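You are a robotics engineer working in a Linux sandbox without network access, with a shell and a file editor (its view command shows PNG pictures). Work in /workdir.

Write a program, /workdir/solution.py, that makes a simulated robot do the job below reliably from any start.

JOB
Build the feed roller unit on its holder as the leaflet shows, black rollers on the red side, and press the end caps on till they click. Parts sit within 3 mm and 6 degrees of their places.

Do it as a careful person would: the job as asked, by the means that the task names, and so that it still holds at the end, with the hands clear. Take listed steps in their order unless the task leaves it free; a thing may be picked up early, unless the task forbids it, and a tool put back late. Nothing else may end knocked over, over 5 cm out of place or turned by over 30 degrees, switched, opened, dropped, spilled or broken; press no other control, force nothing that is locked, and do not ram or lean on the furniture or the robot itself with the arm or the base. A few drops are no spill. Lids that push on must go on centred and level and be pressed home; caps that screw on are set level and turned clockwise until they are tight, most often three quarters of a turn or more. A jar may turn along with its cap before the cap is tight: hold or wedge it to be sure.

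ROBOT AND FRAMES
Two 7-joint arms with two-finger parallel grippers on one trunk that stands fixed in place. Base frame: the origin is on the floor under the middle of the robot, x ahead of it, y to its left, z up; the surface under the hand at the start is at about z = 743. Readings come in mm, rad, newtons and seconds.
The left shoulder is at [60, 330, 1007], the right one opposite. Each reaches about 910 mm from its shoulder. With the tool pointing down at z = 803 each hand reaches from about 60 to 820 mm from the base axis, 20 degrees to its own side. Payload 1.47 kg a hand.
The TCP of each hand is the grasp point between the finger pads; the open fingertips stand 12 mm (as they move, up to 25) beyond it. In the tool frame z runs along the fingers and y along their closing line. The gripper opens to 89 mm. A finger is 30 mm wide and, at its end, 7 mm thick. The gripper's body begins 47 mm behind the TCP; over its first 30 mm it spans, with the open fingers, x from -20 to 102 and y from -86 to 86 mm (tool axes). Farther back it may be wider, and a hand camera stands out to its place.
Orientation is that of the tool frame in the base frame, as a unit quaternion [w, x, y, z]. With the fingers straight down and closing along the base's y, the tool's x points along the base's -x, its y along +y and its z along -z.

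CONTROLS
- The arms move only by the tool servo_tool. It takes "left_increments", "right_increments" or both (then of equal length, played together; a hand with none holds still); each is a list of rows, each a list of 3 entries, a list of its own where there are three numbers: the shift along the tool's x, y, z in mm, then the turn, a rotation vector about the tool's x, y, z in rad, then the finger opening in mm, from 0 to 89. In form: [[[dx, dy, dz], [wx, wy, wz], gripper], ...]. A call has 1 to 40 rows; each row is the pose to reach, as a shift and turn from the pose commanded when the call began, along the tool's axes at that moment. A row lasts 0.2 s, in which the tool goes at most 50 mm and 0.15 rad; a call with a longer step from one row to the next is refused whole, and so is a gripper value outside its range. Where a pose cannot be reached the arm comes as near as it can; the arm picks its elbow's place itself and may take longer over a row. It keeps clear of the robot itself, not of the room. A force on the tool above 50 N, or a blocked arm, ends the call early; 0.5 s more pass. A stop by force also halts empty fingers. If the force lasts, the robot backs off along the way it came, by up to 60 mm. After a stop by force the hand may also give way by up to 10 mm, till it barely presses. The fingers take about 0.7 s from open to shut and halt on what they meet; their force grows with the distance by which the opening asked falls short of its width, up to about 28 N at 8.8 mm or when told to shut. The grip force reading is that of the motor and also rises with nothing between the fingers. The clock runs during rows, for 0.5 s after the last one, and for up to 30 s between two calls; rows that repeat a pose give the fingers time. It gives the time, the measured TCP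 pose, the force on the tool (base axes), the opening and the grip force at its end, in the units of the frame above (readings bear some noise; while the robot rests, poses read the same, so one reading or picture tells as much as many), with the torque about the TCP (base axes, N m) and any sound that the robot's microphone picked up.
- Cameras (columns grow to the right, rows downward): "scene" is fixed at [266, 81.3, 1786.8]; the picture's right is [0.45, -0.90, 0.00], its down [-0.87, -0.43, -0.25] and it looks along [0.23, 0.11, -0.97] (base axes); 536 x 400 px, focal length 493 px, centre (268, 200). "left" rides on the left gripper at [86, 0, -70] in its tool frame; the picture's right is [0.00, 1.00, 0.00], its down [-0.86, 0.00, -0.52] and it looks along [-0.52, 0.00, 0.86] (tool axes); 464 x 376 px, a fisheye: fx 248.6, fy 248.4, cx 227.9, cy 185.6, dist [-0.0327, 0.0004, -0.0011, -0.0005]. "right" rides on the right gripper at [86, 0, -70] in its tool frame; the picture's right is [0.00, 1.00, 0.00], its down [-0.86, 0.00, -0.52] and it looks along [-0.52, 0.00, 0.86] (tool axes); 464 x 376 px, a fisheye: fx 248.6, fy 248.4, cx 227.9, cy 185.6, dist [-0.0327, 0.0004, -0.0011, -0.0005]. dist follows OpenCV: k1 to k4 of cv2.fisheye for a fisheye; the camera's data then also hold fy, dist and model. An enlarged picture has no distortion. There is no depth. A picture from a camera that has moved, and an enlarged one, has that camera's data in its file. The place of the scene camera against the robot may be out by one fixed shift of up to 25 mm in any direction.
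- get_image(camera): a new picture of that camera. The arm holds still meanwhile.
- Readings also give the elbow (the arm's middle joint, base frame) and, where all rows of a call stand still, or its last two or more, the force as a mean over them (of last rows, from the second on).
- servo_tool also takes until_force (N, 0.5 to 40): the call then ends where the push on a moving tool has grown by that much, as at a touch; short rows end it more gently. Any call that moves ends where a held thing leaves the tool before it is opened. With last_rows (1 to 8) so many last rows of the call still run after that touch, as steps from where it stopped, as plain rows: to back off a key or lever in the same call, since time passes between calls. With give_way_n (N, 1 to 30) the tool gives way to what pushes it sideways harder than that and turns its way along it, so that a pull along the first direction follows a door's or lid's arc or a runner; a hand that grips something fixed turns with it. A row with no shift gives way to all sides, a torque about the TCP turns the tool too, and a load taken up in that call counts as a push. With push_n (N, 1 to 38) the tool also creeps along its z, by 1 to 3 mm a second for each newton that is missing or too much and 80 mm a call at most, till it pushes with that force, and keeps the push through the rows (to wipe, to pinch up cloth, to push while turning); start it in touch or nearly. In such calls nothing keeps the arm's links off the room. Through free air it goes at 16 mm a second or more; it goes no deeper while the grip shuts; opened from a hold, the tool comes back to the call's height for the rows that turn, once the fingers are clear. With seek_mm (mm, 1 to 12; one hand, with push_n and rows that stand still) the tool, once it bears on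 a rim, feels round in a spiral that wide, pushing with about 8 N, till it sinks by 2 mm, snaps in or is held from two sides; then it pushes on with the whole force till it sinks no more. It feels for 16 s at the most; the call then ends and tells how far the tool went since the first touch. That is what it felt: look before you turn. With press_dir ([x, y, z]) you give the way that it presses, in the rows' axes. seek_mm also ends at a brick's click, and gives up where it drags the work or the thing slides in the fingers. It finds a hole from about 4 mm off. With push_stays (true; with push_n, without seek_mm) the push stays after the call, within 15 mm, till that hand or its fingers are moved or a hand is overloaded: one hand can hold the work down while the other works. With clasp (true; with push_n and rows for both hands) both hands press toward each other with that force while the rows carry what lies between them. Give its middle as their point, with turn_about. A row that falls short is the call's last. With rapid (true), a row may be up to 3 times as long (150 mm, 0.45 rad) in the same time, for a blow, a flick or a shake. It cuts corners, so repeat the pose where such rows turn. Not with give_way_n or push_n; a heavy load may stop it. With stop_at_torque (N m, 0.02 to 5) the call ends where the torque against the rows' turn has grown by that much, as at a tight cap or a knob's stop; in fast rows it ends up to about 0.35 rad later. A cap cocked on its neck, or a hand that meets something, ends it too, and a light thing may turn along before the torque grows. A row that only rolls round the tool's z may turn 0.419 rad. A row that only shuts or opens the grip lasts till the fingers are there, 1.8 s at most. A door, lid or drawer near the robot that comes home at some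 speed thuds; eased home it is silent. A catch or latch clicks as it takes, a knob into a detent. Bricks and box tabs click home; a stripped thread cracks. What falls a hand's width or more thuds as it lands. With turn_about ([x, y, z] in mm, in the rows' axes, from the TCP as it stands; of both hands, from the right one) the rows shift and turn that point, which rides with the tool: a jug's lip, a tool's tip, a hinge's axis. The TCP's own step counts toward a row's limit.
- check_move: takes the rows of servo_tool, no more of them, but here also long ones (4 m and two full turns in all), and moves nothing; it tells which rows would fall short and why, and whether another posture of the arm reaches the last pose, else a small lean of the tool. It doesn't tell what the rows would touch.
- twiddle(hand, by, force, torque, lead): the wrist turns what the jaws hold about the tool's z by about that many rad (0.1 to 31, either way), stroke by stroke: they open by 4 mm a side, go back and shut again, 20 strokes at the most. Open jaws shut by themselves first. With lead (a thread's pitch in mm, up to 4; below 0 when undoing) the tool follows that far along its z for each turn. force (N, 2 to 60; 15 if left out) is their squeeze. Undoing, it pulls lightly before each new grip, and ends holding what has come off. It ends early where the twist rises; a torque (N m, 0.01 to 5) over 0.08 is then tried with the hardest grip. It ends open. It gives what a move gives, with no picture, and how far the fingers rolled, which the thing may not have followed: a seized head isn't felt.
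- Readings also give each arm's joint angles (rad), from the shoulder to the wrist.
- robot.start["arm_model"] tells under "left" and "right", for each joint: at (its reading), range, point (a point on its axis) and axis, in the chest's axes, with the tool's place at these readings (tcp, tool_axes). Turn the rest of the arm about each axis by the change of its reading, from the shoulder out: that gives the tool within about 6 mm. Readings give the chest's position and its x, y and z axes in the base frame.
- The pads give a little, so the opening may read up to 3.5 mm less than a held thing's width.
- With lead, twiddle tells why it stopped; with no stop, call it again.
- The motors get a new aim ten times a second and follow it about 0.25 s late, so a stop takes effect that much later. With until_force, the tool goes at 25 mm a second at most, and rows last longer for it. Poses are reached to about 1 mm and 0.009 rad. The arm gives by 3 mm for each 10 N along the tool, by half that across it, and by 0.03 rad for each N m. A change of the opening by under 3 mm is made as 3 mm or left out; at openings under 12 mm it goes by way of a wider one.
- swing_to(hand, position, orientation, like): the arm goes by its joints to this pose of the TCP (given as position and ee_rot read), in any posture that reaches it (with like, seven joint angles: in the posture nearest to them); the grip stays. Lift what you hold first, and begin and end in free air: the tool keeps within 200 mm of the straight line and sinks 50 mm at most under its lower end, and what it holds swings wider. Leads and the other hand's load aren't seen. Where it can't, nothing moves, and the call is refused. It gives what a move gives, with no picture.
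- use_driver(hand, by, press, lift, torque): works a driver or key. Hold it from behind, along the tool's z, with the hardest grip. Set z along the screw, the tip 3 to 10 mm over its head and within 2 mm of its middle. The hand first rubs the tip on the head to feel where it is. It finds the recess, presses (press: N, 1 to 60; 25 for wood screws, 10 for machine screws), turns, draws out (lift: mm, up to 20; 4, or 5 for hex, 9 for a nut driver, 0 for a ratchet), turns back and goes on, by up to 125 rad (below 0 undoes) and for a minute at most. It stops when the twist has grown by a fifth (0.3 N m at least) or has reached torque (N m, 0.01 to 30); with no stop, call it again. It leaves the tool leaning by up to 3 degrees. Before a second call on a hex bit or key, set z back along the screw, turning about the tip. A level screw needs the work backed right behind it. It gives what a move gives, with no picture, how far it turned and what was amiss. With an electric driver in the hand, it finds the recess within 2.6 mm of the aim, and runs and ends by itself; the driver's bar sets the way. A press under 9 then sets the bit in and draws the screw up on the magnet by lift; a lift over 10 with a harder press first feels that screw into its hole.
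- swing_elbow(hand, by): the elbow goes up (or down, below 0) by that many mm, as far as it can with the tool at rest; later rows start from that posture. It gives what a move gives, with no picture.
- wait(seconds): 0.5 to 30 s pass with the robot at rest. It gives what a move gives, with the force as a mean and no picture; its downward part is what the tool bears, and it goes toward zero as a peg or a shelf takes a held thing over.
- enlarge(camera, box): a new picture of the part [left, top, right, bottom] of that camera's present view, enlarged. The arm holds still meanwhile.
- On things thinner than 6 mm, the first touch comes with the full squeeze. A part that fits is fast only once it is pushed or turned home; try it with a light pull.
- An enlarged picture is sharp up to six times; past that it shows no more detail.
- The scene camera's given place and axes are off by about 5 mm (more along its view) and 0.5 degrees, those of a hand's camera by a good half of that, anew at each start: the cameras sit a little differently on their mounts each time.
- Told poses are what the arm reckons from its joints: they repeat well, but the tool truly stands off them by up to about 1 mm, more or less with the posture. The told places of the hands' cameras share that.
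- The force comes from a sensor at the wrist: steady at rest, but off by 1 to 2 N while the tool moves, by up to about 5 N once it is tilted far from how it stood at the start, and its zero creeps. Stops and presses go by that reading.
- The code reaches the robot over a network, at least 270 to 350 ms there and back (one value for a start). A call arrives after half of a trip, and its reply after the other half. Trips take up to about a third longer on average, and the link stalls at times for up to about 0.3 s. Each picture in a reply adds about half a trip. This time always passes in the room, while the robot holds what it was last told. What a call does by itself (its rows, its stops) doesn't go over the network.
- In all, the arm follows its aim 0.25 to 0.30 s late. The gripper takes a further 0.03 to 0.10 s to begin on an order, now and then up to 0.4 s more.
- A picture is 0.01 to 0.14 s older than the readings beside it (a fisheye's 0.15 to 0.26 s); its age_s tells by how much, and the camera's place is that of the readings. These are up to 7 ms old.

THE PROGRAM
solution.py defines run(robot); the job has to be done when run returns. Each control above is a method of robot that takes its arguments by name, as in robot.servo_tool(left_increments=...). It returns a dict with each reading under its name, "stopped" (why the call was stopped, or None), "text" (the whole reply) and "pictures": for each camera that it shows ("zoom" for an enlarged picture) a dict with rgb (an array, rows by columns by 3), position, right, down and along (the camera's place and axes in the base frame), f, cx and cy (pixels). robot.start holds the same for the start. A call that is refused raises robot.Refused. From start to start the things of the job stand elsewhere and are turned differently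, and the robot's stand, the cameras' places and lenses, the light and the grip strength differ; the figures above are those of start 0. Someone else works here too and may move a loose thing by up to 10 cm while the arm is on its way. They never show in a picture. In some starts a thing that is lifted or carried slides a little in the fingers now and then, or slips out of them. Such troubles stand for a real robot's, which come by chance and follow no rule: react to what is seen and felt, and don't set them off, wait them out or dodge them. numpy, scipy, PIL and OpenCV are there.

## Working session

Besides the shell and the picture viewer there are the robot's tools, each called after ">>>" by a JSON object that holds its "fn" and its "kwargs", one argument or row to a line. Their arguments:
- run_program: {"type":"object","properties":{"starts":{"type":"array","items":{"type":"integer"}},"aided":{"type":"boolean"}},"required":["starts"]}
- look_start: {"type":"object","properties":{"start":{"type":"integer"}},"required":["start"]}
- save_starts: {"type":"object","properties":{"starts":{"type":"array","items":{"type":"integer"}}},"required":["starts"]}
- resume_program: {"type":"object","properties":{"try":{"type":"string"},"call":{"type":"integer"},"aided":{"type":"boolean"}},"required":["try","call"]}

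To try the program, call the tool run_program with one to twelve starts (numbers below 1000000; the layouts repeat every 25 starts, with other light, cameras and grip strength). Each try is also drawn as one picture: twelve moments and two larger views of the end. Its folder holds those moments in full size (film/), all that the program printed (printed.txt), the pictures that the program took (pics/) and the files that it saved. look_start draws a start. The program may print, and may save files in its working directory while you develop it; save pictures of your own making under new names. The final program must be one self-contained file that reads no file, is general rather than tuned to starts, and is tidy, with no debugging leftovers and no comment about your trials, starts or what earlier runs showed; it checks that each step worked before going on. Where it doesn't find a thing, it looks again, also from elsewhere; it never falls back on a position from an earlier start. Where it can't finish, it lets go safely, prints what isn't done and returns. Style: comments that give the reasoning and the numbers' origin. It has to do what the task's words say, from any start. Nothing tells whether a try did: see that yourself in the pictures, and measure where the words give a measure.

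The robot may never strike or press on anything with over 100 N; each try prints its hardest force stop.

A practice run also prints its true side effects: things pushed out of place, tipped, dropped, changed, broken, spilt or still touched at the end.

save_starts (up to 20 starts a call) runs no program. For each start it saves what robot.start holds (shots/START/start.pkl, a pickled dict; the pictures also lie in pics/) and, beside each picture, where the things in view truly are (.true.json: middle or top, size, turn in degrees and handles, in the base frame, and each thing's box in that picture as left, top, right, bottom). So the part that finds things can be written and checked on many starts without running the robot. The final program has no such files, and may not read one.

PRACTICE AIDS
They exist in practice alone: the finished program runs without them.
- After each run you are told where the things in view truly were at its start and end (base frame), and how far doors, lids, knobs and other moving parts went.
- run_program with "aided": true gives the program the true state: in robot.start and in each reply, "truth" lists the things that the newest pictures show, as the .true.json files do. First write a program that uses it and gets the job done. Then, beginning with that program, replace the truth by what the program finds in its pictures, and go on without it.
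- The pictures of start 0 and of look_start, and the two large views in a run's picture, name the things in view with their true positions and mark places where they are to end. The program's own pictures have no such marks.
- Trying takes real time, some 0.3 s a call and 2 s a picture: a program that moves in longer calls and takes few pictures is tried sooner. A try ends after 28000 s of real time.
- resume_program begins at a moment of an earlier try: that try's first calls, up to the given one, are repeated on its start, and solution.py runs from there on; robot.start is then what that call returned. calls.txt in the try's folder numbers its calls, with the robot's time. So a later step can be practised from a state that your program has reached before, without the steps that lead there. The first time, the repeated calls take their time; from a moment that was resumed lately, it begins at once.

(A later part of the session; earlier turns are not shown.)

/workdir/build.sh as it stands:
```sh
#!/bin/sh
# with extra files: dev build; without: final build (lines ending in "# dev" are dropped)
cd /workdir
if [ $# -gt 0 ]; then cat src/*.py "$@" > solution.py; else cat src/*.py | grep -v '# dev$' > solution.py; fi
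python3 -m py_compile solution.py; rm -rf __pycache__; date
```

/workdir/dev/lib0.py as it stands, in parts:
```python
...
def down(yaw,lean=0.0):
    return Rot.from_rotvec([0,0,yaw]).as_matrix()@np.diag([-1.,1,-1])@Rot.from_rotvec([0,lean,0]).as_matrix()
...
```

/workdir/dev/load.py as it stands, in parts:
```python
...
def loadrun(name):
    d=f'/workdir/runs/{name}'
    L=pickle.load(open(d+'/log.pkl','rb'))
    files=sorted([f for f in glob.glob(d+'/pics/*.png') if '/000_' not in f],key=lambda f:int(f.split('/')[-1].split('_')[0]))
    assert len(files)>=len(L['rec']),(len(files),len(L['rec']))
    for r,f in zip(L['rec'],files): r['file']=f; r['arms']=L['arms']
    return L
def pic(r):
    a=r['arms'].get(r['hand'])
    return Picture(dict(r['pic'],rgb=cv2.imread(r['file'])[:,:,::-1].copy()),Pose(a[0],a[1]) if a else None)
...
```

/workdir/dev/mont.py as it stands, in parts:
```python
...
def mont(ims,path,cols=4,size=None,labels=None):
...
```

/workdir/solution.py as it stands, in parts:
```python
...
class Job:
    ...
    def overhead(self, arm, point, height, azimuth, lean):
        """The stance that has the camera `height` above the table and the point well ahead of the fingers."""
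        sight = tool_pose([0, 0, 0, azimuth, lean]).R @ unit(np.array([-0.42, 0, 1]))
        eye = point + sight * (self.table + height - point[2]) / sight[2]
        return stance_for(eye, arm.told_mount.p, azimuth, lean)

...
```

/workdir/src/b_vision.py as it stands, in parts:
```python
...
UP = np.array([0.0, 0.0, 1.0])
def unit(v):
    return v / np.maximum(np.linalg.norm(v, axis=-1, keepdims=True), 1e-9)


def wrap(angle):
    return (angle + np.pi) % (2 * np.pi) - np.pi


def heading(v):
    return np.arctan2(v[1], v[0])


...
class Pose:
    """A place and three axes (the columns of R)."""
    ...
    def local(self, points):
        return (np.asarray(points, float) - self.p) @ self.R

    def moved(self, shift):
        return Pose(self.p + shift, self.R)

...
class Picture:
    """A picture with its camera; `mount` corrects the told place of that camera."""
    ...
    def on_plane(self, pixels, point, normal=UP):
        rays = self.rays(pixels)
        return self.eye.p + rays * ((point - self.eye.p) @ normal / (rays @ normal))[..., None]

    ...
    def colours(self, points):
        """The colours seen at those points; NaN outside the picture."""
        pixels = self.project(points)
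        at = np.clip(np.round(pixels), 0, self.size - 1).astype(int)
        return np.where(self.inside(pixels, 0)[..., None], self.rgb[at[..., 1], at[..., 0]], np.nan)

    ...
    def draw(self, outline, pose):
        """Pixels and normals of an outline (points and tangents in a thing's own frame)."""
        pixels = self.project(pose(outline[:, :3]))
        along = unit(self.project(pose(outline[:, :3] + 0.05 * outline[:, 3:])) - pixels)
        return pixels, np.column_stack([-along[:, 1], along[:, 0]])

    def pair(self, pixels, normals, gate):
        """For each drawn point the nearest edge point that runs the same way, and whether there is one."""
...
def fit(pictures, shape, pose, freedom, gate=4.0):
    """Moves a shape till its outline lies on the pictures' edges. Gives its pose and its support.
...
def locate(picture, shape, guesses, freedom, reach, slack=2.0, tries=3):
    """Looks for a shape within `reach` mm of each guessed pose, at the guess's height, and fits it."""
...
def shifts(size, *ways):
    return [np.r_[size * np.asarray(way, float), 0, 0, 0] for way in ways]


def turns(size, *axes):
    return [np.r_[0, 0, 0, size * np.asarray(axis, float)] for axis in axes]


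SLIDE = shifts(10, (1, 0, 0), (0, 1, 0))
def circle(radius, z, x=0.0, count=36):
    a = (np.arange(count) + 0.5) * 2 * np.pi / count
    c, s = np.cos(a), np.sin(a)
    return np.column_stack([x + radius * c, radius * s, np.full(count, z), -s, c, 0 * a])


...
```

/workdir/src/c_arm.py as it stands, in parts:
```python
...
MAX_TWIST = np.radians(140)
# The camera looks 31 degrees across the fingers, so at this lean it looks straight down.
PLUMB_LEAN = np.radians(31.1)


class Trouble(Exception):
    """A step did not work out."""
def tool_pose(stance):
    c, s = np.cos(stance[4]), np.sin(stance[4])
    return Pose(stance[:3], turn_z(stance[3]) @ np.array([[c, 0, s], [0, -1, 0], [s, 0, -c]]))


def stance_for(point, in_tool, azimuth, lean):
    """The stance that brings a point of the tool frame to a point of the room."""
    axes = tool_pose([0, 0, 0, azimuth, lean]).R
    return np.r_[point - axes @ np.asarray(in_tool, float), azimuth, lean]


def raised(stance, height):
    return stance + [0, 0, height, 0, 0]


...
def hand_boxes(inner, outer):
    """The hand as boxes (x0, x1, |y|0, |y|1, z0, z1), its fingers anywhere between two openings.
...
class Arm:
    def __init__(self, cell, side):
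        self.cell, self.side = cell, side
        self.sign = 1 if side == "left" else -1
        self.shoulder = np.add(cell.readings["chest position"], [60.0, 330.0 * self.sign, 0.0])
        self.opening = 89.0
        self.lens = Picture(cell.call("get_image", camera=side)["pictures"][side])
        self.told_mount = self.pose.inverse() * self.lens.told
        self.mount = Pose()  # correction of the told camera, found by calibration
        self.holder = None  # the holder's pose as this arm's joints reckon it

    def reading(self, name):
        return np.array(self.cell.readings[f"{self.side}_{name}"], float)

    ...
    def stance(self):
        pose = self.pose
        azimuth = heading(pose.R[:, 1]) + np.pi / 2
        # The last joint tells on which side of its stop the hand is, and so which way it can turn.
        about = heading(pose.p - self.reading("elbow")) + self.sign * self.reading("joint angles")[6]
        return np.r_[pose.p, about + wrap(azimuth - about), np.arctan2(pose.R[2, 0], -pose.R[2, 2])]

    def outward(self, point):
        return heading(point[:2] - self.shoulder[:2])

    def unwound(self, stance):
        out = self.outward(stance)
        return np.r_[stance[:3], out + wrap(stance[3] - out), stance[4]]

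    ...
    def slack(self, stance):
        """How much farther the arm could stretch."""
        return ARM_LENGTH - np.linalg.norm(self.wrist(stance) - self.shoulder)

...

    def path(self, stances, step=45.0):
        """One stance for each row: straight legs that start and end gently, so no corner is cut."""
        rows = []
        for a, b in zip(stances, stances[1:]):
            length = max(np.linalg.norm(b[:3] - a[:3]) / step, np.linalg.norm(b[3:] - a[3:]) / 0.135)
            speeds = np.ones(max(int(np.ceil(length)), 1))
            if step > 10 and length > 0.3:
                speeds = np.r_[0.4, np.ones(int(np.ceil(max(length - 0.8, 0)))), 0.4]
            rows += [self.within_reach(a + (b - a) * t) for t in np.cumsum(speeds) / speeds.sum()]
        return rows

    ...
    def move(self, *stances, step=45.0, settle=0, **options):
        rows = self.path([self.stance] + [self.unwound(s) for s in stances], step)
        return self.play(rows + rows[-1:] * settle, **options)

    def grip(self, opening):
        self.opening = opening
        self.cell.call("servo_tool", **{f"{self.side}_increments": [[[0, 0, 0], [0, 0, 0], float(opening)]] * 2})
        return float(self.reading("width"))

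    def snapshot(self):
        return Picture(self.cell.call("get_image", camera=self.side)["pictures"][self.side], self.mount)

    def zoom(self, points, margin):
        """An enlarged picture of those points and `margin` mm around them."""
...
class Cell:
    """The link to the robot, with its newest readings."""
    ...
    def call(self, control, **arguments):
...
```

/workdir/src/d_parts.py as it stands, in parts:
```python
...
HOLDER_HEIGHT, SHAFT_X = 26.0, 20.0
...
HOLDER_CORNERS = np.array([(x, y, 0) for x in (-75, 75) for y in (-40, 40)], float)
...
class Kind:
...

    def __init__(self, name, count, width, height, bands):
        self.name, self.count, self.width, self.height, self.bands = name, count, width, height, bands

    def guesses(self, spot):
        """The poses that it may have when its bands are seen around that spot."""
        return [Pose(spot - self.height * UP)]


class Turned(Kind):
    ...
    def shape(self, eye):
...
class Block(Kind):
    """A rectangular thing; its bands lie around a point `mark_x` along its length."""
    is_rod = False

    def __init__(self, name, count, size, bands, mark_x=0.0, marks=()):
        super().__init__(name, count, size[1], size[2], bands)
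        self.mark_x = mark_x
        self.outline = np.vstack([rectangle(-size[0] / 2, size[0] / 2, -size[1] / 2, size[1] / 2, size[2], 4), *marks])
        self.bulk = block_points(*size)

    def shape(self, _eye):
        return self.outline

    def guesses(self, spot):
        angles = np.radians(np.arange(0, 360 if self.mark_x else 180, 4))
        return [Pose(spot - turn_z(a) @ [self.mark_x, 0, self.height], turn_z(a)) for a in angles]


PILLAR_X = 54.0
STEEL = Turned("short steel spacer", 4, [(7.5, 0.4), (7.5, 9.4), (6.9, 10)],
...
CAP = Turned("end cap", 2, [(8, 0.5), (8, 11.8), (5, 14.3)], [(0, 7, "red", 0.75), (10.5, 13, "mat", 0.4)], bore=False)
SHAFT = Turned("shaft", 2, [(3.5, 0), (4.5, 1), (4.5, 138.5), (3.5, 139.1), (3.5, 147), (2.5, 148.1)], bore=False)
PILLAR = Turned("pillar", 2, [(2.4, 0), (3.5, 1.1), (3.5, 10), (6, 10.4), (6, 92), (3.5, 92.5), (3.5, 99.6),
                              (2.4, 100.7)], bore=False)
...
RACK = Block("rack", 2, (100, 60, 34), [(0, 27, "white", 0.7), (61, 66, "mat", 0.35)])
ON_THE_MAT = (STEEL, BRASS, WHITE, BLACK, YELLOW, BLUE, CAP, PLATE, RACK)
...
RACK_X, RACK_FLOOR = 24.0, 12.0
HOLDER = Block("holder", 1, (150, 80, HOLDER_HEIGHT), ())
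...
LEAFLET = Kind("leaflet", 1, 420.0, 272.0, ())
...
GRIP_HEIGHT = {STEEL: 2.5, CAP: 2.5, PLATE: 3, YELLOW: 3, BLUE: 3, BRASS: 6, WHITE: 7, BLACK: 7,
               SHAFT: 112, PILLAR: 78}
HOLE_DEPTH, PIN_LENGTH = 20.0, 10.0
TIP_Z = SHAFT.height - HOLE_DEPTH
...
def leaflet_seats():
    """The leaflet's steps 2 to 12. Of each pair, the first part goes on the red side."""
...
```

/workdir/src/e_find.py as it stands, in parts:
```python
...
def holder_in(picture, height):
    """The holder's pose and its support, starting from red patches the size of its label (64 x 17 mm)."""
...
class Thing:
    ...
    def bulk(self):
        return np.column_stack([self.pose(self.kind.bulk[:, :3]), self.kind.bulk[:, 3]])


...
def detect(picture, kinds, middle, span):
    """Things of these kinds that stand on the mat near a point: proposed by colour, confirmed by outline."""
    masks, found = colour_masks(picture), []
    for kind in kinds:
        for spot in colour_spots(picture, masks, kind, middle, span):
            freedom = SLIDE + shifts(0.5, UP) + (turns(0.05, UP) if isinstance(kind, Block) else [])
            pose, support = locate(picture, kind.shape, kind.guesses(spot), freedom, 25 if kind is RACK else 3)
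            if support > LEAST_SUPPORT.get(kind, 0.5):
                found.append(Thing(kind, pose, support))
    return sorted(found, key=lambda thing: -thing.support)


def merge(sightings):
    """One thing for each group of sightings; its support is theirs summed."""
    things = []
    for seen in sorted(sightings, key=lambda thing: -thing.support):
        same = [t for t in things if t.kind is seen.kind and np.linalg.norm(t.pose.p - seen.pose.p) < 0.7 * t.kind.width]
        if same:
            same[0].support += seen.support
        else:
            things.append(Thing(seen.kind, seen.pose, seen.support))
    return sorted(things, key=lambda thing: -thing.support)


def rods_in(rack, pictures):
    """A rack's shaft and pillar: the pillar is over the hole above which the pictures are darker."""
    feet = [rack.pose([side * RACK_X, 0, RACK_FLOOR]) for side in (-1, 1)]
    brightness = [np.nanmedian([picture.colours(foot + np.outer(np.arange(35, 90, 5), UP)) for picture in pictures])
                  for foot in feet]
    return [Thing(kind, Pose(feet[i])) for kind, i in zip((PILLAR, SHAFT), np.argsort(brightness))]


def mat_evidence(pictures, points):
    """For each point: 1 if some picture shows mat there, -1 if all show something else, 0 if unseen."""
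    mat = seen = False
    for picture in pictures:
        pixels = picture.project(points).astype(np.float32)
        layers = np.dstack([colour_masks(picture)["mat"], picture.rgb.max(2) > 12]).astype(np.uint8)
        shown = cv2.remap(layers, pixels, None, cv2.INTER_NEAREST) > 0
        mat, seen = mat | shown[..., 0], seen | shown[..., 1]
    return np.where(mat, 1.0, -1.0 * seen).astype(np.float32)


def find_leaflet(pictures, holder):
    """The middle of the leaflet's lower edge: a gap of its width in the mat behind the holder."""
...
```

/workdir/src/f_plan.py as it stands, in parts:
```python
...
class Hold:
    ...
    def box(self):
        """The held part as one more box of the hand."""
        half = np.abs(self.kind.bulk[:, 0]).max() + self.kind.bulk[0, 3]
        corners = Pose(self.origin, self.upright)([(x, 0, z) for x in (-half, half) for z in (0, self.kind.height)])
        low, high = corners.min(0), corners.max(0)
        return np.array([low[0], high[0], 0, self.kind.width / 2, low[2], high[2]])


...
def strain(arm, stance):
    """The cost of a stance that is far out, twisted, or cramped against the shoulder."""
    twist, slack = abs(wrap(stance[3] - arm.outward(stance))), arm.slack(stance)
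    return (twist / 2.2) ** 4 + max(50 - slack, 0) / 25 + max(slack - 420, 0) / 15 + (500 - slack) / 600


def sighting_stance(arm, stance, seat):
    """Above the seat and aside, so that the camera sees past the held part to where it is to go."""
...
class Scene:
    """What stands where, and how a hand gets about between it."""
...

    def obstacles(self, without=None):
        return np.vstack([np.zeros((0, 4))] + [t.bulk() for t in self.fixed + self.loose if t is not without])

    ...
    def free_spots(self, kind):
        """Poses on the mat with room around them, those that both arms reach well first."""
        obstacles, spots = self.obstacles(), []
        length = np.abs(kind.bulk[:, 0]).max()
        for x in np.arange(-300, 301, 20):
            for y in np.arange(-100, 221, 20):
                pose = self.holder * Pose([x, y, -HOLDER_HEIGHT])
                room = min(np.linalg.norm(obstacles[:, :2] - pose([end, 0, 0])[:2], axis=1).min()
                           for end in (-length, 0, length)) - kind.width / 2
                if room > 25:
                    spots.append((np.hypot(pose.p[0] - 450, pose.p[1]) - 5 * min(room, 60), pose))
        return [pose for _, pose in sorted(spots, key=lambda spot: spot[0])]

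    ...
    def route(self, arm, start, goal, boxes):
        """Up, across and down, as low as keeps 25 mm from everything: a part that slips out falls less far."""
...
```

View /workdir/tmp/a.png

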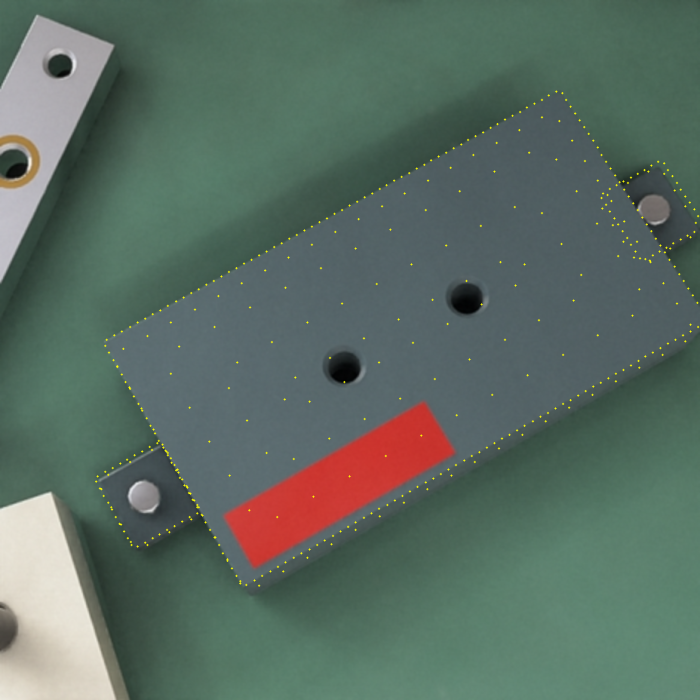

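```bash
cd /workdir
cat > src/g_job.py <<'E'


# --------------------------------------------------------------------------------------
# Looking about
# --------------------------------------------------------------------------------------

class Bench:
    """Keeps the scene up to date and moves the hands through it, one at a time."""

    def __init__(self, robot):
        self.cell = Cell(robot)
        self.arms = self.cell.arms
        self.scene = Scene()

    def park(self, arm):
        """Takes a hand beside the work, out of the other arm's way, and straightens a wound-up arm."""
        rest = np.array([330.0, 520.0 * arm.sign, self.scene.table + 280, 0.0, 0.0])
        if np.linalg.norm(arm.pose.p - rest[:3]) > 30:
            arm.move(*self.scene.route(arm, arm.stance, rest, arm.boxes()))
        if arm.wound_up():
            print('UNWIND', arm.side, arm.reading('joint angles'))  # dev
            arm.unwind(rest)

    def travel(self, arm, goal, hold=None):
        for other in self.arms:
            if other is not arm or (arm.wound_up() and not hold):
                self.park(other)
        boxes = np.vstack([arm.boxes(), hold.box()]) if hold else arm.boxes()
        if not arm.move(*self.scene.route(arm, arm.stance, arm.unwound(goal), boxes), settle=1):
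            raise Trouble(f"the {arm.side} hand was stopped on its way ({self.cell.readings['stopped']})")

    def view(self, arm, point, height, azimuth, lean):
        """The stance that has the camera `height` above the table and the point well ahead of the fingers."""
        sight = tool_pose([0, 0, 0, azimuth, lean]).R @ unit(np.array([-0.42, 0, 1]))
        eye = point + sight * (self.scene.table + height - point[2]) / sight[2]
        return stance_for(eye, arm.told_mount.p, azimuth, lean)

    def look_down(self, point):
        """Brings the nearer hand's camera over a point, high enough to see 185 mm around it."""
        arm = min(self.arms, key=lambda a: np.linalg.norm(point - a.shoulder))
        eye = np.r_[point[:2], self.scene.table + 380]
        stances = [stance_for(eye, arm.told_mount.p, arm.outward(eye) - arm.sign * a, 0.25) for a in (0, 0.8, 1.6)]
        arm.opening = 89.0
        self.travel(arm, min(stances, key=lambda stance: strain(arm, stance)))
        return arm

    def holder_pictures(self):
        yield from (Picture(data) for data in self.cell.robot.start["pictures"].values())
        for y in (0, 250, -250):
            yield self.look_down(np.array([520, y, self.scene.table])).snapshot()

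    def find_holder(self):
        for picture in self.holder_pictures():
            pose, support = holder_in(picture, self.scene.table + HOLDER_HEIGHT)
            if support > 0.85:
                self.scene.holder = pose
                return
        raise Trouble("the holder was not found")

    def calibrate(self, arm):
        """Looks at the holder from six sides to learn the camera's true mount and the holder's true place."""
        holder, views = self.scene.holder, []
        for lift in (0, 50):
            for side, lean, height in ((-2, 0, 290), (-1.2, 0.6, 300), (0, 0, 290), (0, 0.7, 380), (1.2, 0.6, 300),
                                       (2, 0, 290)):
                stances = [self.view(arm, holder.p, height + lift, arm.outward(holder.p) + arm.sign * side, share * lean)
                           for share in (1, 0.75, 0.5)]
                self.travel(arm, next((s for s in stances if arm.slack(s) < CRAMPED), stances[-1]))
                picture = arm.zoom(holder(HOLDER_CORNERS), 20)
                pose, support = holder_in(picture, holder.p[2])
                if support > 0.8:
                    views.append((picture, pose))
            if len(views) >= 5:
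                arm.mount, arm.holder, miss = calibrate(*zip(*views))
                print('CAL', arm.side, len(views), arm.mount.p, arm.holder.p, round(miss, 2))  # dev
                if miss < 0.6:
                    self.scene.holder, self.scene.table = arm.holder, arm.holder.p[2] - HOLDER_HEIGHT
                    return
        raise Trouble(f"the {arm.side} camera's views of the holder do not agree")

    def scan(self, point):
        """Notes what stands within some 140 mm of a point of the mat. Gives the camera's whole picture."""
        arm = self.look_down(point)
        whole = arm.snapshot()
        for x, y in ((-72, -65), (-72, 65), (72, -65), (72, 65)):
            picture = arm.zoom(point + self.scene.holder.R @ [x, y, 0], 115)
            middle = picture.on_plane(picture.size / 2, self.scene.table * UP)
            self.scene.note(detect(picture, ON_THE_MAT, middle, 140), picture)
        return whole

    def survey(self, shift=0.0):
        """Goes over the whole mat, which reaches some 400 mm to each side of the holder and 260 before and behind."""
        scene = self.scene
        pictures = [self.scan(scene.holder([x + shift, y + shift, -HOLDER_HEIGHT]))
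                    for x, y in ((290, 130), (290, -130), (0, -130), (0, 130), (-290, 130), (-290, -130))]
        print('SURVEY', [(t.kind.name[:7], t.pose.p[:2].round().tolist(), round(t.support, 2)) for t in scene.loose])  # dev
        return pictures

    def set_up(self):
        scene = self.scene
        self.find_holder()
        for arm in self.arms[::-1]:
            self.calibrate(arm)
        scene.fixed.append(Thing(HOLDER, scene.holder.moved(-HOLDER_HEIGHT * UP)))
        pictures = self.survey()
        scene.fixed.append(Thing(LEAFLET, find_leaflet(pictures, scene.holder)[0]))
        if any(len(scene.stock(kind)) < kind.count for kind in ON_THE_MAT):
            self.survey(-50)
        # What is seen more often than the kit has it is a drawing on the leaflet or a chance match.
        scene.loose = [thing for kind in ON_THE_MAT + (SHAFT, PILLAR) for thing in scene.stock(kind)[:kind.count]]


# --------------------------------------------------------------------------------------
# The job
# --------------------------------------------------------------------------------------

class Job(Bench):
    def take(self, plan):
        """Picks a part up. It may have been moved meanwhile, so the hand looks twice on its way down."""
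        arm, thing, hold, scene = plan.arm, plan.thing, plan.hold, self.scene
        kind, azimuth = thing.kind, plan.take.stance[3]
        arm.opening = plan.take.opening
        above = kind.height - GRIP_HEIGHT[kind] + 25
        for height in (max(scene.table + 150 - plan.take.stance[2], above + 40), above):
            self.travel(arm, raised(hold.stance(thing.pose.p, azimuth), height))
            TAG[0] = 'pick ' + kind.name  # dev
            picture = arm.zoom(thing.pose([0, 0, kind.height]), kind.length / 2 + 15)
            pose, support = locate(picture, kind.top_shape, [thing.pose], kind.freedom, 8, slack=3)
            print('  look', pose.p, pose.p - thing.pose.p, round(support, 2)); SHOW(kind.top_shape, pose, picture)  # dev
            if support < 0.25:
                scene.loose.remove(thing)
                raise Trouble(f"the {kind.name} is not where it was")
            azimuth += wrap(heading(pose.R[:, 0]) - heading(thing.pose.R[:, 0]))
            thing.pose = pose
        stance = hold.stance(thing.pose.p, azimuth)
        arm.move(raised(stance, above - 15))
        if not arm.move(stance, step=4, settle=1, until_force=6):
            raise Trouble(f"the fingers met something beside the {kind.name}")
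        width = arm.grip(0)
        if not -4.5 < width - kind.width < 1.5:
            arm.grip(plan.take.opening)
            raise Trouble(f"the fingers missed the {kind.name}")
        scene.loose.remove(thing)
        arm.move(raised(stance, 30), step=6)

    def held(self, arm, hold):
        kind, tool = hold.kind, arm.pose
        guess = tool * Pose(hold.origin, hold.upright)
        TAG[0] = 'held ' + kind.name  # dev
        picture = arm.zoom(guess([[0, 0, 0], [0, 0, min(kind.height, 30)]]), kind.length / 2 + 8)
        ahead, aside, up = guess.R.T
        pose, support = locate(picture, kind.held_shape, [guess], shifts(2, ahead) + shifts(0.5, aside) + shifts(0.3, up) + turns(0.005, aside), 5, slack=4)
        SHOW(kind.held_shape, pose, picture); REC[-1]['guess'] = (guess.p, guess.R)  # dev
        print('  held', guess.local(pose.p), np.degrees(pose.R[:, 2] @ ahead).round(1), round(support, 2))  # dev
        return hold

    def sight(self, arm, seat):
        """The seat's place and the place of the mouth above it, as this arm has them in its present posture."""
        TAG[0] = 'holder'  # dev
        picture = arm.zoom(arm.holder(HOLDER_CORNERS), 5)
        holder, support = fit([picture], holder_shape, arm.holder, shifts(1, *np.eye(3)))
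        print('  holder', holder.p - arm.holder.p, round(support, 2)); SHOW(holder_shape, holder, picture)  # dev
        end = seat.pose(holder).p
        if seat.kind.is_rod:
            return end, end + seat.travel * UP
        leans = []
        for x in ([seat.x] if seat.x else [SHAFT_X, -SHAFT_X]):
            shaft = holder * Pose([x, 0, -HOLE_DEPTH])
            TAG[0] = 'tip'  # dev
            picture = arm.zoom(shaft([0, 0, SHAFT.height - 5]), 14)
            pose, support = locate(picture, SHAFT.top_shape, [shaft], SLIDE, 5, slack=3)
            print('  tip', pose.p - shaft.p, round(support, 2)); SHOW(SHAFT.top_shape, pose, picture)  # dev
            leans.append((pose.p - shaft.p) * (support > 0.3))
        return end, end + seat.travel * UP + np.mean(leans, 0)

    def put(self, plan, seat):
        arm, azimuth = plan.arm, plan.leave.stance[3]
        self.travel(arm, sighting_stance(arm, plan.leave.stance, seat), plan.hold)
        hold = self.held(arm, plan.hold)
        end, mouth = (hold.stance(point, azimuth) for point in self.sight(arm, seat))
        arm.move(raised(mouth, 15), raised(mouth, 5), settle=1)
        arm.move(raised(mouth, 3), settle=2)
        last = raised(end, plan.leave.fall or -2)
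        inside = raised(mouth, -min(13, seat.travel - 3))
        ok = arm.move(inside, step=1.5, until_force=8) and arm.move(raised(last, 4), step=5, until_force=10) and arm.move(last, step=1, until_force=30 if seat.kind is CAP else 6)
        print('  put', ok, 'left', round(arm.pose.p[2] - end[2], 1), 'planned', plan.leave.fall)  # dev
        arm.grip(plan.leave.opening)
        arm.move(raised(arm.stance, arm.holder.p[2] + TIP_Z + 40 - arm.pose.p[2]), step=20)

    def inspect(self, arm, seat):
        holder = arm.holder
        eye = holder([seat.x, 140, 255])
        stances = [stance_for(eye, arm.told_mount.p, heading(holder.R[:, 0]) + a, 0) for a in (0, np.pi)]
        arm.opening = 89.0
        self.travel(arm, min(stances, key=lambda stance: strain(arm, stance)))
        TAG[0] = 'inspect ' + seat.name  # dev
        picture = arm.zoom(holder([[0, 0, 0], [0, 0, 135]]), 45)
        SHOW(seat.kind.top_shape, seat.pose(holder), picture)  # dev
        picture = arm.zoom(seat.pose(holder)([0, 0, seat.kind.height]), seat.kind.length / 2 + 12)
        pose, support = locate(picture, seat.kind.top_shape, [seat.pose(holder)], SLIDE, 8, slack=3)
        print('  seated', holder.R.T @ (pose.p - seat.pose(holder).p), round(support, 2)); SHOW(seat.kind.top_shape, pose, picture)  # dev

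    def build(self):
        scene = self.scene
        self.set_up()
        for seat in leaflet_seats():
            for _ in range(3):
                try:
                    if not scene.stock(seat.kind):
                        self.survey()
                    plan = scene.plan(self.arms, scene.stock(seat.kind), seat)
                    print('SEAT', seat.name, plan.arm.side, plan.take.stance, plan.leave.stance, plan.leave.fall, round(plan.cost, 1), 't', self.cell.readings['clock'])  # dev
                    self.take(plan)
                    self.put(plan, seat)
                    scene.fixed.append(Thing(seat.kind, seat.pose(scene.holder)))
                    self.inspect(plan.arm, seat)
                    break
                except Trouble as trouble:
                    print('TROUBLE', trouble)


def run(robot):
    job = Job(robot)
    JOB.append(job)  # dev
    job.build()
    for arm in job.arms:
        job.park(arm)
E
python3 - <<'E'
s=open('src/c_arm.py').read()
s=s.replace('''# The camera looks 31 degrees across the fingers, so at this lean it looks straight down.
PLUMB_LEAN = np.radians(31.1)
''','''# With more slack than this the wrist is within 230 mm of the shoulder, and the elbow sinks.
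CRAMPED = 420.0
''')
s=s.replace('''    def path(self''','''    def boxes(self):
        return hand_boxes(*sorted([float(self.reading("width")), max(self.opening, float(self.reading("width")) * (not self.opening))]))

    def wound_up(self):
        """Over many moves the upper arm rolls away, which lowers the elbow and eats up the wrist's range."""
        return abs(self.reading("joint angles")[2]) > 0.9

    def unwind(self, stance):
        """Swings to the stance with the elbow on top."""
        out = self.outward(stance)
        quaternion = np.roll(Rotation.from_matrix(tool_pose(stance).R).as_quat(), 1)
        self.cell.call("swing_to", hand=self.side, position=stance[:3].tolist(), orientation=quaternion.tolist(),
                       like=[float(q) for q in (-self.sign * out, 0, 0, 2, 0, 1.2, self.sign * (stance[3] - out))])

    def path(self''')
open('src/c_arm.py','w').write(s)
s=open('src/f_plan.py').read()
s=s.replace('slack - 420','slack - CRAMPED')
s=s.replace('''    def obstacles(self''','''    def stock(self, kind):
        return sorted((thing for thing in self.loose if thing.kind is kind), key=lambda thing: -thing.support)

    def is_ours(self, thing, picture):
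        """Rules out the next bench's parts, drawings on the leaflet and parts that are built in."""
        x, y, _ = np.abs(self.holder.local(thing.pose.p))
        if x > 510 or y > 360 or (x < 75 and y < 40):
            return False
        top = thing.pose([0, 0, thing.kind.height])
        sight = unit(picture.eye.p - top)
        screens = (other.bulk() for other in self.fixed if other.kind is not HOLDER)
        return all((np.linalg.norm(np.cross(b[:, :3] - top, sight), axis=1) - b[:, 3]).min() > 7 for b in screens)

    def note(self, sightings, picture):
        for seen in sightings:
            if self.is_ours(seen, picture):
                for thing in [seen] + (rods_in(seen, picture) if seen.kind is RACK else []):
                    same = [t for t in self.stock(thing.kind)
                            if np.linalg.norm(t.pose.p - thing.pose.p) < (60 if t.kind.is_rod else 0.7 * t.kind.width)]
                    if not same:
                        self.loose.append(thing)
                    elif thing.support > same[0].support:
                        same[0].pose, same[0].support = thing.pose, thing.support

    def obstacles(self''')
s=s.replace('''        half = np.abs(self.kind.bulk[:, 0]).max() + self.kind.bulk[0, 3]
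''','''        half = self.kind.length / 2
''').replace('''        length = np.abs(kind.bulk[:, 0]).max()
''','''        length = (kind.length - kind.width) / 2
''')
open('src/f_plan.py','w').write(s)
s=open('src/e_find.py').read()
old=s[s.index('def merge'):s.index('def mat_evidence')]
s=s.replace(old,'''def rods_in(rack, picture):
    """A rack's shaft and pillar: the pillar is over the hole above which the picture is darker."""
    feet = [rack.pose([side * RACK_X, 0, RACK_FLOOR]) for side in (-1, 1)]
    brightness = [np.median(picture.colours(foot + np.outer(np.arange(30, 70, 5), UP))) for foot in feet]
    if np.isnan(brightness).any():
        return []
    return [Thing(kind, Pose(feet[i]), rack.support) for kind, i in zip((PILLAR, SHAFT), np.argsort(brightness))]


''')
s=s.replace('''            freedom = SLIDE + shifts(0.5, UP) + (turns(0.05, UP) if isinstance(kind, Block) else [])
''','').replace('kind.guesses(spot), freedom,','kind.guesses(spot), kind.freedom,')
open('src/e_find.py','w').write(s)
s=open('src/d_parts.py').read()
s=s.replace('''    def __init__(self, name, count, width, height, bands):
        self.name, self.count, self.width, self.height, self.bands = name, count, width, height, bands
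''','''    is_rod = False
    freedom = SLIDE

    def __init__(self, name, count, width, height, bands):
        self.name, self.count, self.bands = name, count, bands
        self.length, self.width, self.height = width, width, height

    def top_shape(self, eye):
        """The outline without the lower part of a rod, which a rack or other parts hide."""
        outline = self.shape(eye)
        return outline[outline[:, 2] > self.height - 25]

    def held_shape(self, eye):
        """The outline without the upper part of a rod, which the hand hides."""
        outline = self.shape(eye)
        return outline[outline[:, 2] < 50]
''')
s=s.replace('''    is_rod = False

    def __init__(self, name, count, size''','''    freedom = SLIDE + turns(0.05, UP)

    def __init__(self, name, count, size''').replace('''        self.mark_x = mark_x
''','''        self.length, self.mark_x = size[0], mark_x
''')
open('src/d_parts.py','w').write(s)
E
cat > dev/rec.py <<'E'

# ---- dev only: record all pictures and calls
import pickle, time, builtins, traceback
np.set_printoptions(precision=2,suppress=True,linewidth=200,legacy='1.25')
REC=[]; TAG=['']; JOB=[]
_call=Cell.call
def _rec_call(self,control,**a):
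    r=_call(self,control,**a)
    for c,p in r.get('pictures',{}).items():
        h=a.get('camera')
        REC.append(dict(tag=TAG[0],n=len(self.replies),hand=h,pic={k:v for k,v in p.items() if k!='rgb'},name=c,read={k:v for k,v in self.readings.items() if k.startswith(h)},truth=r.get('truth'),show=[]))
    if control not in('enlarge','get_image'):
        TAG[0]=''
        h=a.get('hand') or ('left' if 'left_increments' in a else 'right')
        g=lambda k:np.array(r.get(h+'_'+k,0))
        print('    .',len(self.replies),control[:5],h[0],len(a.get(h+'_increments',[])),{k:v for k,v in a.items() if 'incr' not in k and control=='servo_tool'},g('position'),'F',g('force'),'w',g('width'),g('gripper_force'),'q',g('joint angles'),r['stopped'] or '')
        builtins.print(len(self.replies),r['text'],file=_TXT,flush=True)
    return r
Cell.call=_rec_call
def SHOW(shape,pose,picture):
    o=shape(pose.local(picture.eye.p))
    if len(o):
        px,n=picture.draw(o,pose); REC[-1]['show'].append((px,picture.pair(px,n,1.2)[1],pose.p,pose.R))
_LOG=open('log.txt','w'); _TXT=open('text.txt','w')
def print(*a,**k):
    builtins.print(*a,file=_LOG,flush=True)
_run=run
def run(robot):
    try: _run(robot)
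    except Exception: print(traceback.format_exc()); builtins.print(traceback.format_exc()[-600:])
    finally:
        pickle.dump(dict(rec=REC,arms={a.side:(a.mount.p,a.mount.R,a.holder.p,a.holder.R) for a in JOB[0].arms if a.holder}),open('log.pkl','wb'))
E
cat >> dev/load.py <<'E'
def shown(r,k=1):
    im=cv2.imread(r['file'])[:,:,::-1].copy()
    for px,g,*_ in r.get('show',[]):
        for (x,y),gg in zip(px,g): cv2.circle(im,(int(round(x)),int(round(y))),2,(0,255,0) if gg else (255,0,255),-1)
    return im
def sheet(name,pred,cols=6,size=300,path='/workdir/tmp/a.png',raw=False,sl=slice(None)):
    R=[r for r in loadrun(name)['rec'] if (pred(r) if callable(pred) else r['tag'].startswith(pred))][sl]
    mont([pic(r).rgb if raw else shown(r) for r in R],path,cols,size,['%d %s'%(r['n'],r['tag'][:24]) for r in R])
E
./build.sh dev/rec.py
```

```text
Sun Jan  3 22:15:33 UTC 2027
```

>>> {"fn": "run_program", "kwargs": {
  "starts": [0,9],
  "aided": true
}}

```text
start 0: the program ran to its end; ended at 1296 s after 672 calls; force stops 0; side effects: none; picture: runs/009_start0/film.png
truly, at the start (base frame, mm): roller shaft middle [529.0, 275.0, 829.0], turned -95.0 degrees; black pillar middle [525.0, 227.0, 805.0], turned -95.0 degrees; bearing plate middle [330.0, 158.0, 749.0], turned -80.0 degrees; short steel spacer middle [542.0, 385.0, 748.0], turned 103.0 degrees; black rubber roller middle [379.0, 410.0, 754.0], turned -98.0 degrees; short steel spacer middle [675.0, 40.0, 748.0], turned 62.0 degrees; black rubber roller middle [623.0, 311.0, 754.0], turned 162.0 degrees; long brass spacer middle [449.0, 304.0, 752.0], turned 10.0 degrees; yellow drive gear middle [439.0, 179.0, 749.0], turned 46.0 degrees; roller shaft middle [649.0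, -124.0, 829.0], turned -90.0 degrees; black pillar middle [650.0, -76.0, 805.0], turned -90.0 degrees; bearing plate middle [642.0, 189.0, 749.0], turned 133.0 degrees; short steel spacer middle [717.0, 75.0, 748.0], turned 19.0 degrees; white pinch roller middle [503.0, -21.0, 754.0], turned -53.0 degrees; short steel spacer middle [553.0, -116.0, 748.0], turned -70.0 degrees; white pinch roller middle [670.0, -200.0, 754.0], turned -123.0 degrees
truly, at the end (base frame, mm): roller shaft middle [529.0, 275.0, 829.0], turned -94.0 degrees; black pillar middle [562.0, 38.0, 822.0], turned -80.0 degrees; bearing plate middle [556.0, 91.0, 775.0], turned -84.0 degrees; black rubber roller middle [554.0, 111.0, 802.0], turned -142.0 degrees; short steel spacer middle [554.0, 111.0, 858.0], turned 3.0 degrees; black rubber roller middle [554.0, 111.0, 842.0], turned 147.0 degrees; long brass spacer middle [554.0, 111.0, 822.0], turned -2.0 degrees; yellow drive gear middle [554.0, 111.0, 882.0], turned -2.0 degrees; roller shaft middle [554.0, 111.0, 823.0], turned -119.0 degrees; black pillar middle [550.0, 145.0, 822.0], turned -16.0 degrees; bearing plate middle [556.0, 91.0, 870.0], turned 96.0 degrees; short steel spacer middle [558.0, 71.0, 858.0], turned 19.0 degrees; white pinch roller middle [559.0, 72.0, 802.0], turned 7.0 degrees; white pinch roller middle [558.0, 71.0, 842.0], turned 27.0 degrees; blue thumb wheel middle [558.0, 71.0, 882.0], turned 149.0 degrees; red end cap middle [557.0, 72.0, 895.0], turned 87.0 degrees

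start 9: the program ran to its end; ended at 1048 s after 511 calls; force stops 0; side effects: none; picture: runs/009_start9/film.png
truly, at the start (base frame, mm): roller shaft middle [535.0, 87.0, 836.0], turned -111.0 degrees; black pillar middle [518.0, 42.0, 812.0], turned -111.0 degrees; bearing plate middle [433.0, -36.0, 755.0], turned -107.0 degrees; short steel spacer middle [686.0, -278.0, 754.0], turned 102.0 degrees; black rubber roller middle [567.0, 160.0, 760.0], turned -170.0 degrees; short steel spacer middle [676.0, -13.0, 754.0], turned 162.0 degrees; black rubber roller middle [652.0, 128.0, 760.0], turned 156.0 degrees; long brass spacer middle [496.0, 158.0, 758.0], turned 44.0 degrees; yellow drive gear middle [684.0, -95.0, 755.0], turned 122.0 degrees; roller shaft middle [606.0, -312.0, 836.0], turned -95.0 degrees; black pillar middle [610.0, -264.0, 812.0], turned -95.0 degrees; bearing plate middle [464.0, -275.0, 755.0], turned -121.0 degrees; short steel spacer middle [610.0, -392.0, 754.0], turned -79.0 degrees; white pinch roller middle [559.0, -393.0, 760.0], turned 86.0 degrees; short steel spacer middle [530.0, -331.0, 754.0], turned -97.0 degrees; white pinch roller middle [364.0, -198.0, 760.0], turned -121.0 degrees
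truly, at the end (base frame, mm): roller shaft middle [560.0, -103.0, 830.0], turned -96.0 degrees; black pillar middle [558.0, -137.0, 829.0], turned -36.0 degrees; bearing plate middle [562.0, -83.0, 876.0], turned -95.0 degrees; short steel spacer middle [564.0, -64.0, 864.0], turned -138.0 degrees; black rubber roller middle [564.0, -64.0, 808.0], turned 86.0 degrees; short steel spacer middle [560.0, -103.0, 864.0], turned -167.0 degrees; black rubber roller middle [564.0, -64.0, 848.0], turned 111.0 degrees; long brass spacer middle [564.0, -64.0, 828.0], turned 34.0 degrees; yellow drive gear middle [564.0, -63.0, 888.0], turned 106.0 degrees; roller shaft middle [564.0, -64.0, 830.0], turned -127.0 degrees; black pillar middle [566.0, -30.0, 829.0], turned -5.0 degrees; bearing plate middle [562.0, -83.0, 781.0], turned -95.0 degrees; short steel spacer middle [560.0, -103.0, 792.0], turned -26.0 degrees; white pinch roller middle [560.0, -103.0, 848.0], turned 146.0 degrees; short steel spacer middle [564.0, -64.0, 792.0], turned -44.0 degrees; white pinch roller middle [560.0, -103.0, 808.0], turned -133.0 degrees
Traceback (most recent call last):
  File "solution.py", line 1281, in run
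    try: _run(robot)
         ~~~~^^^^^^^
  File "solution.py", line 1250, in run
    job.build()
    ~~~~~~~~~^^
  File "solution.py", line 1237, in build
    print('SEAT', seat.name, plan.arm.side, plan.take.stance, plan.leave.stance, plan.leave.fall, round(plan.cost, 1), 't', self.cell.readings['clock'])  # dev
                             ^^^^^^^^
AttributeError: 'Option' object has no attribute 'arm'
```

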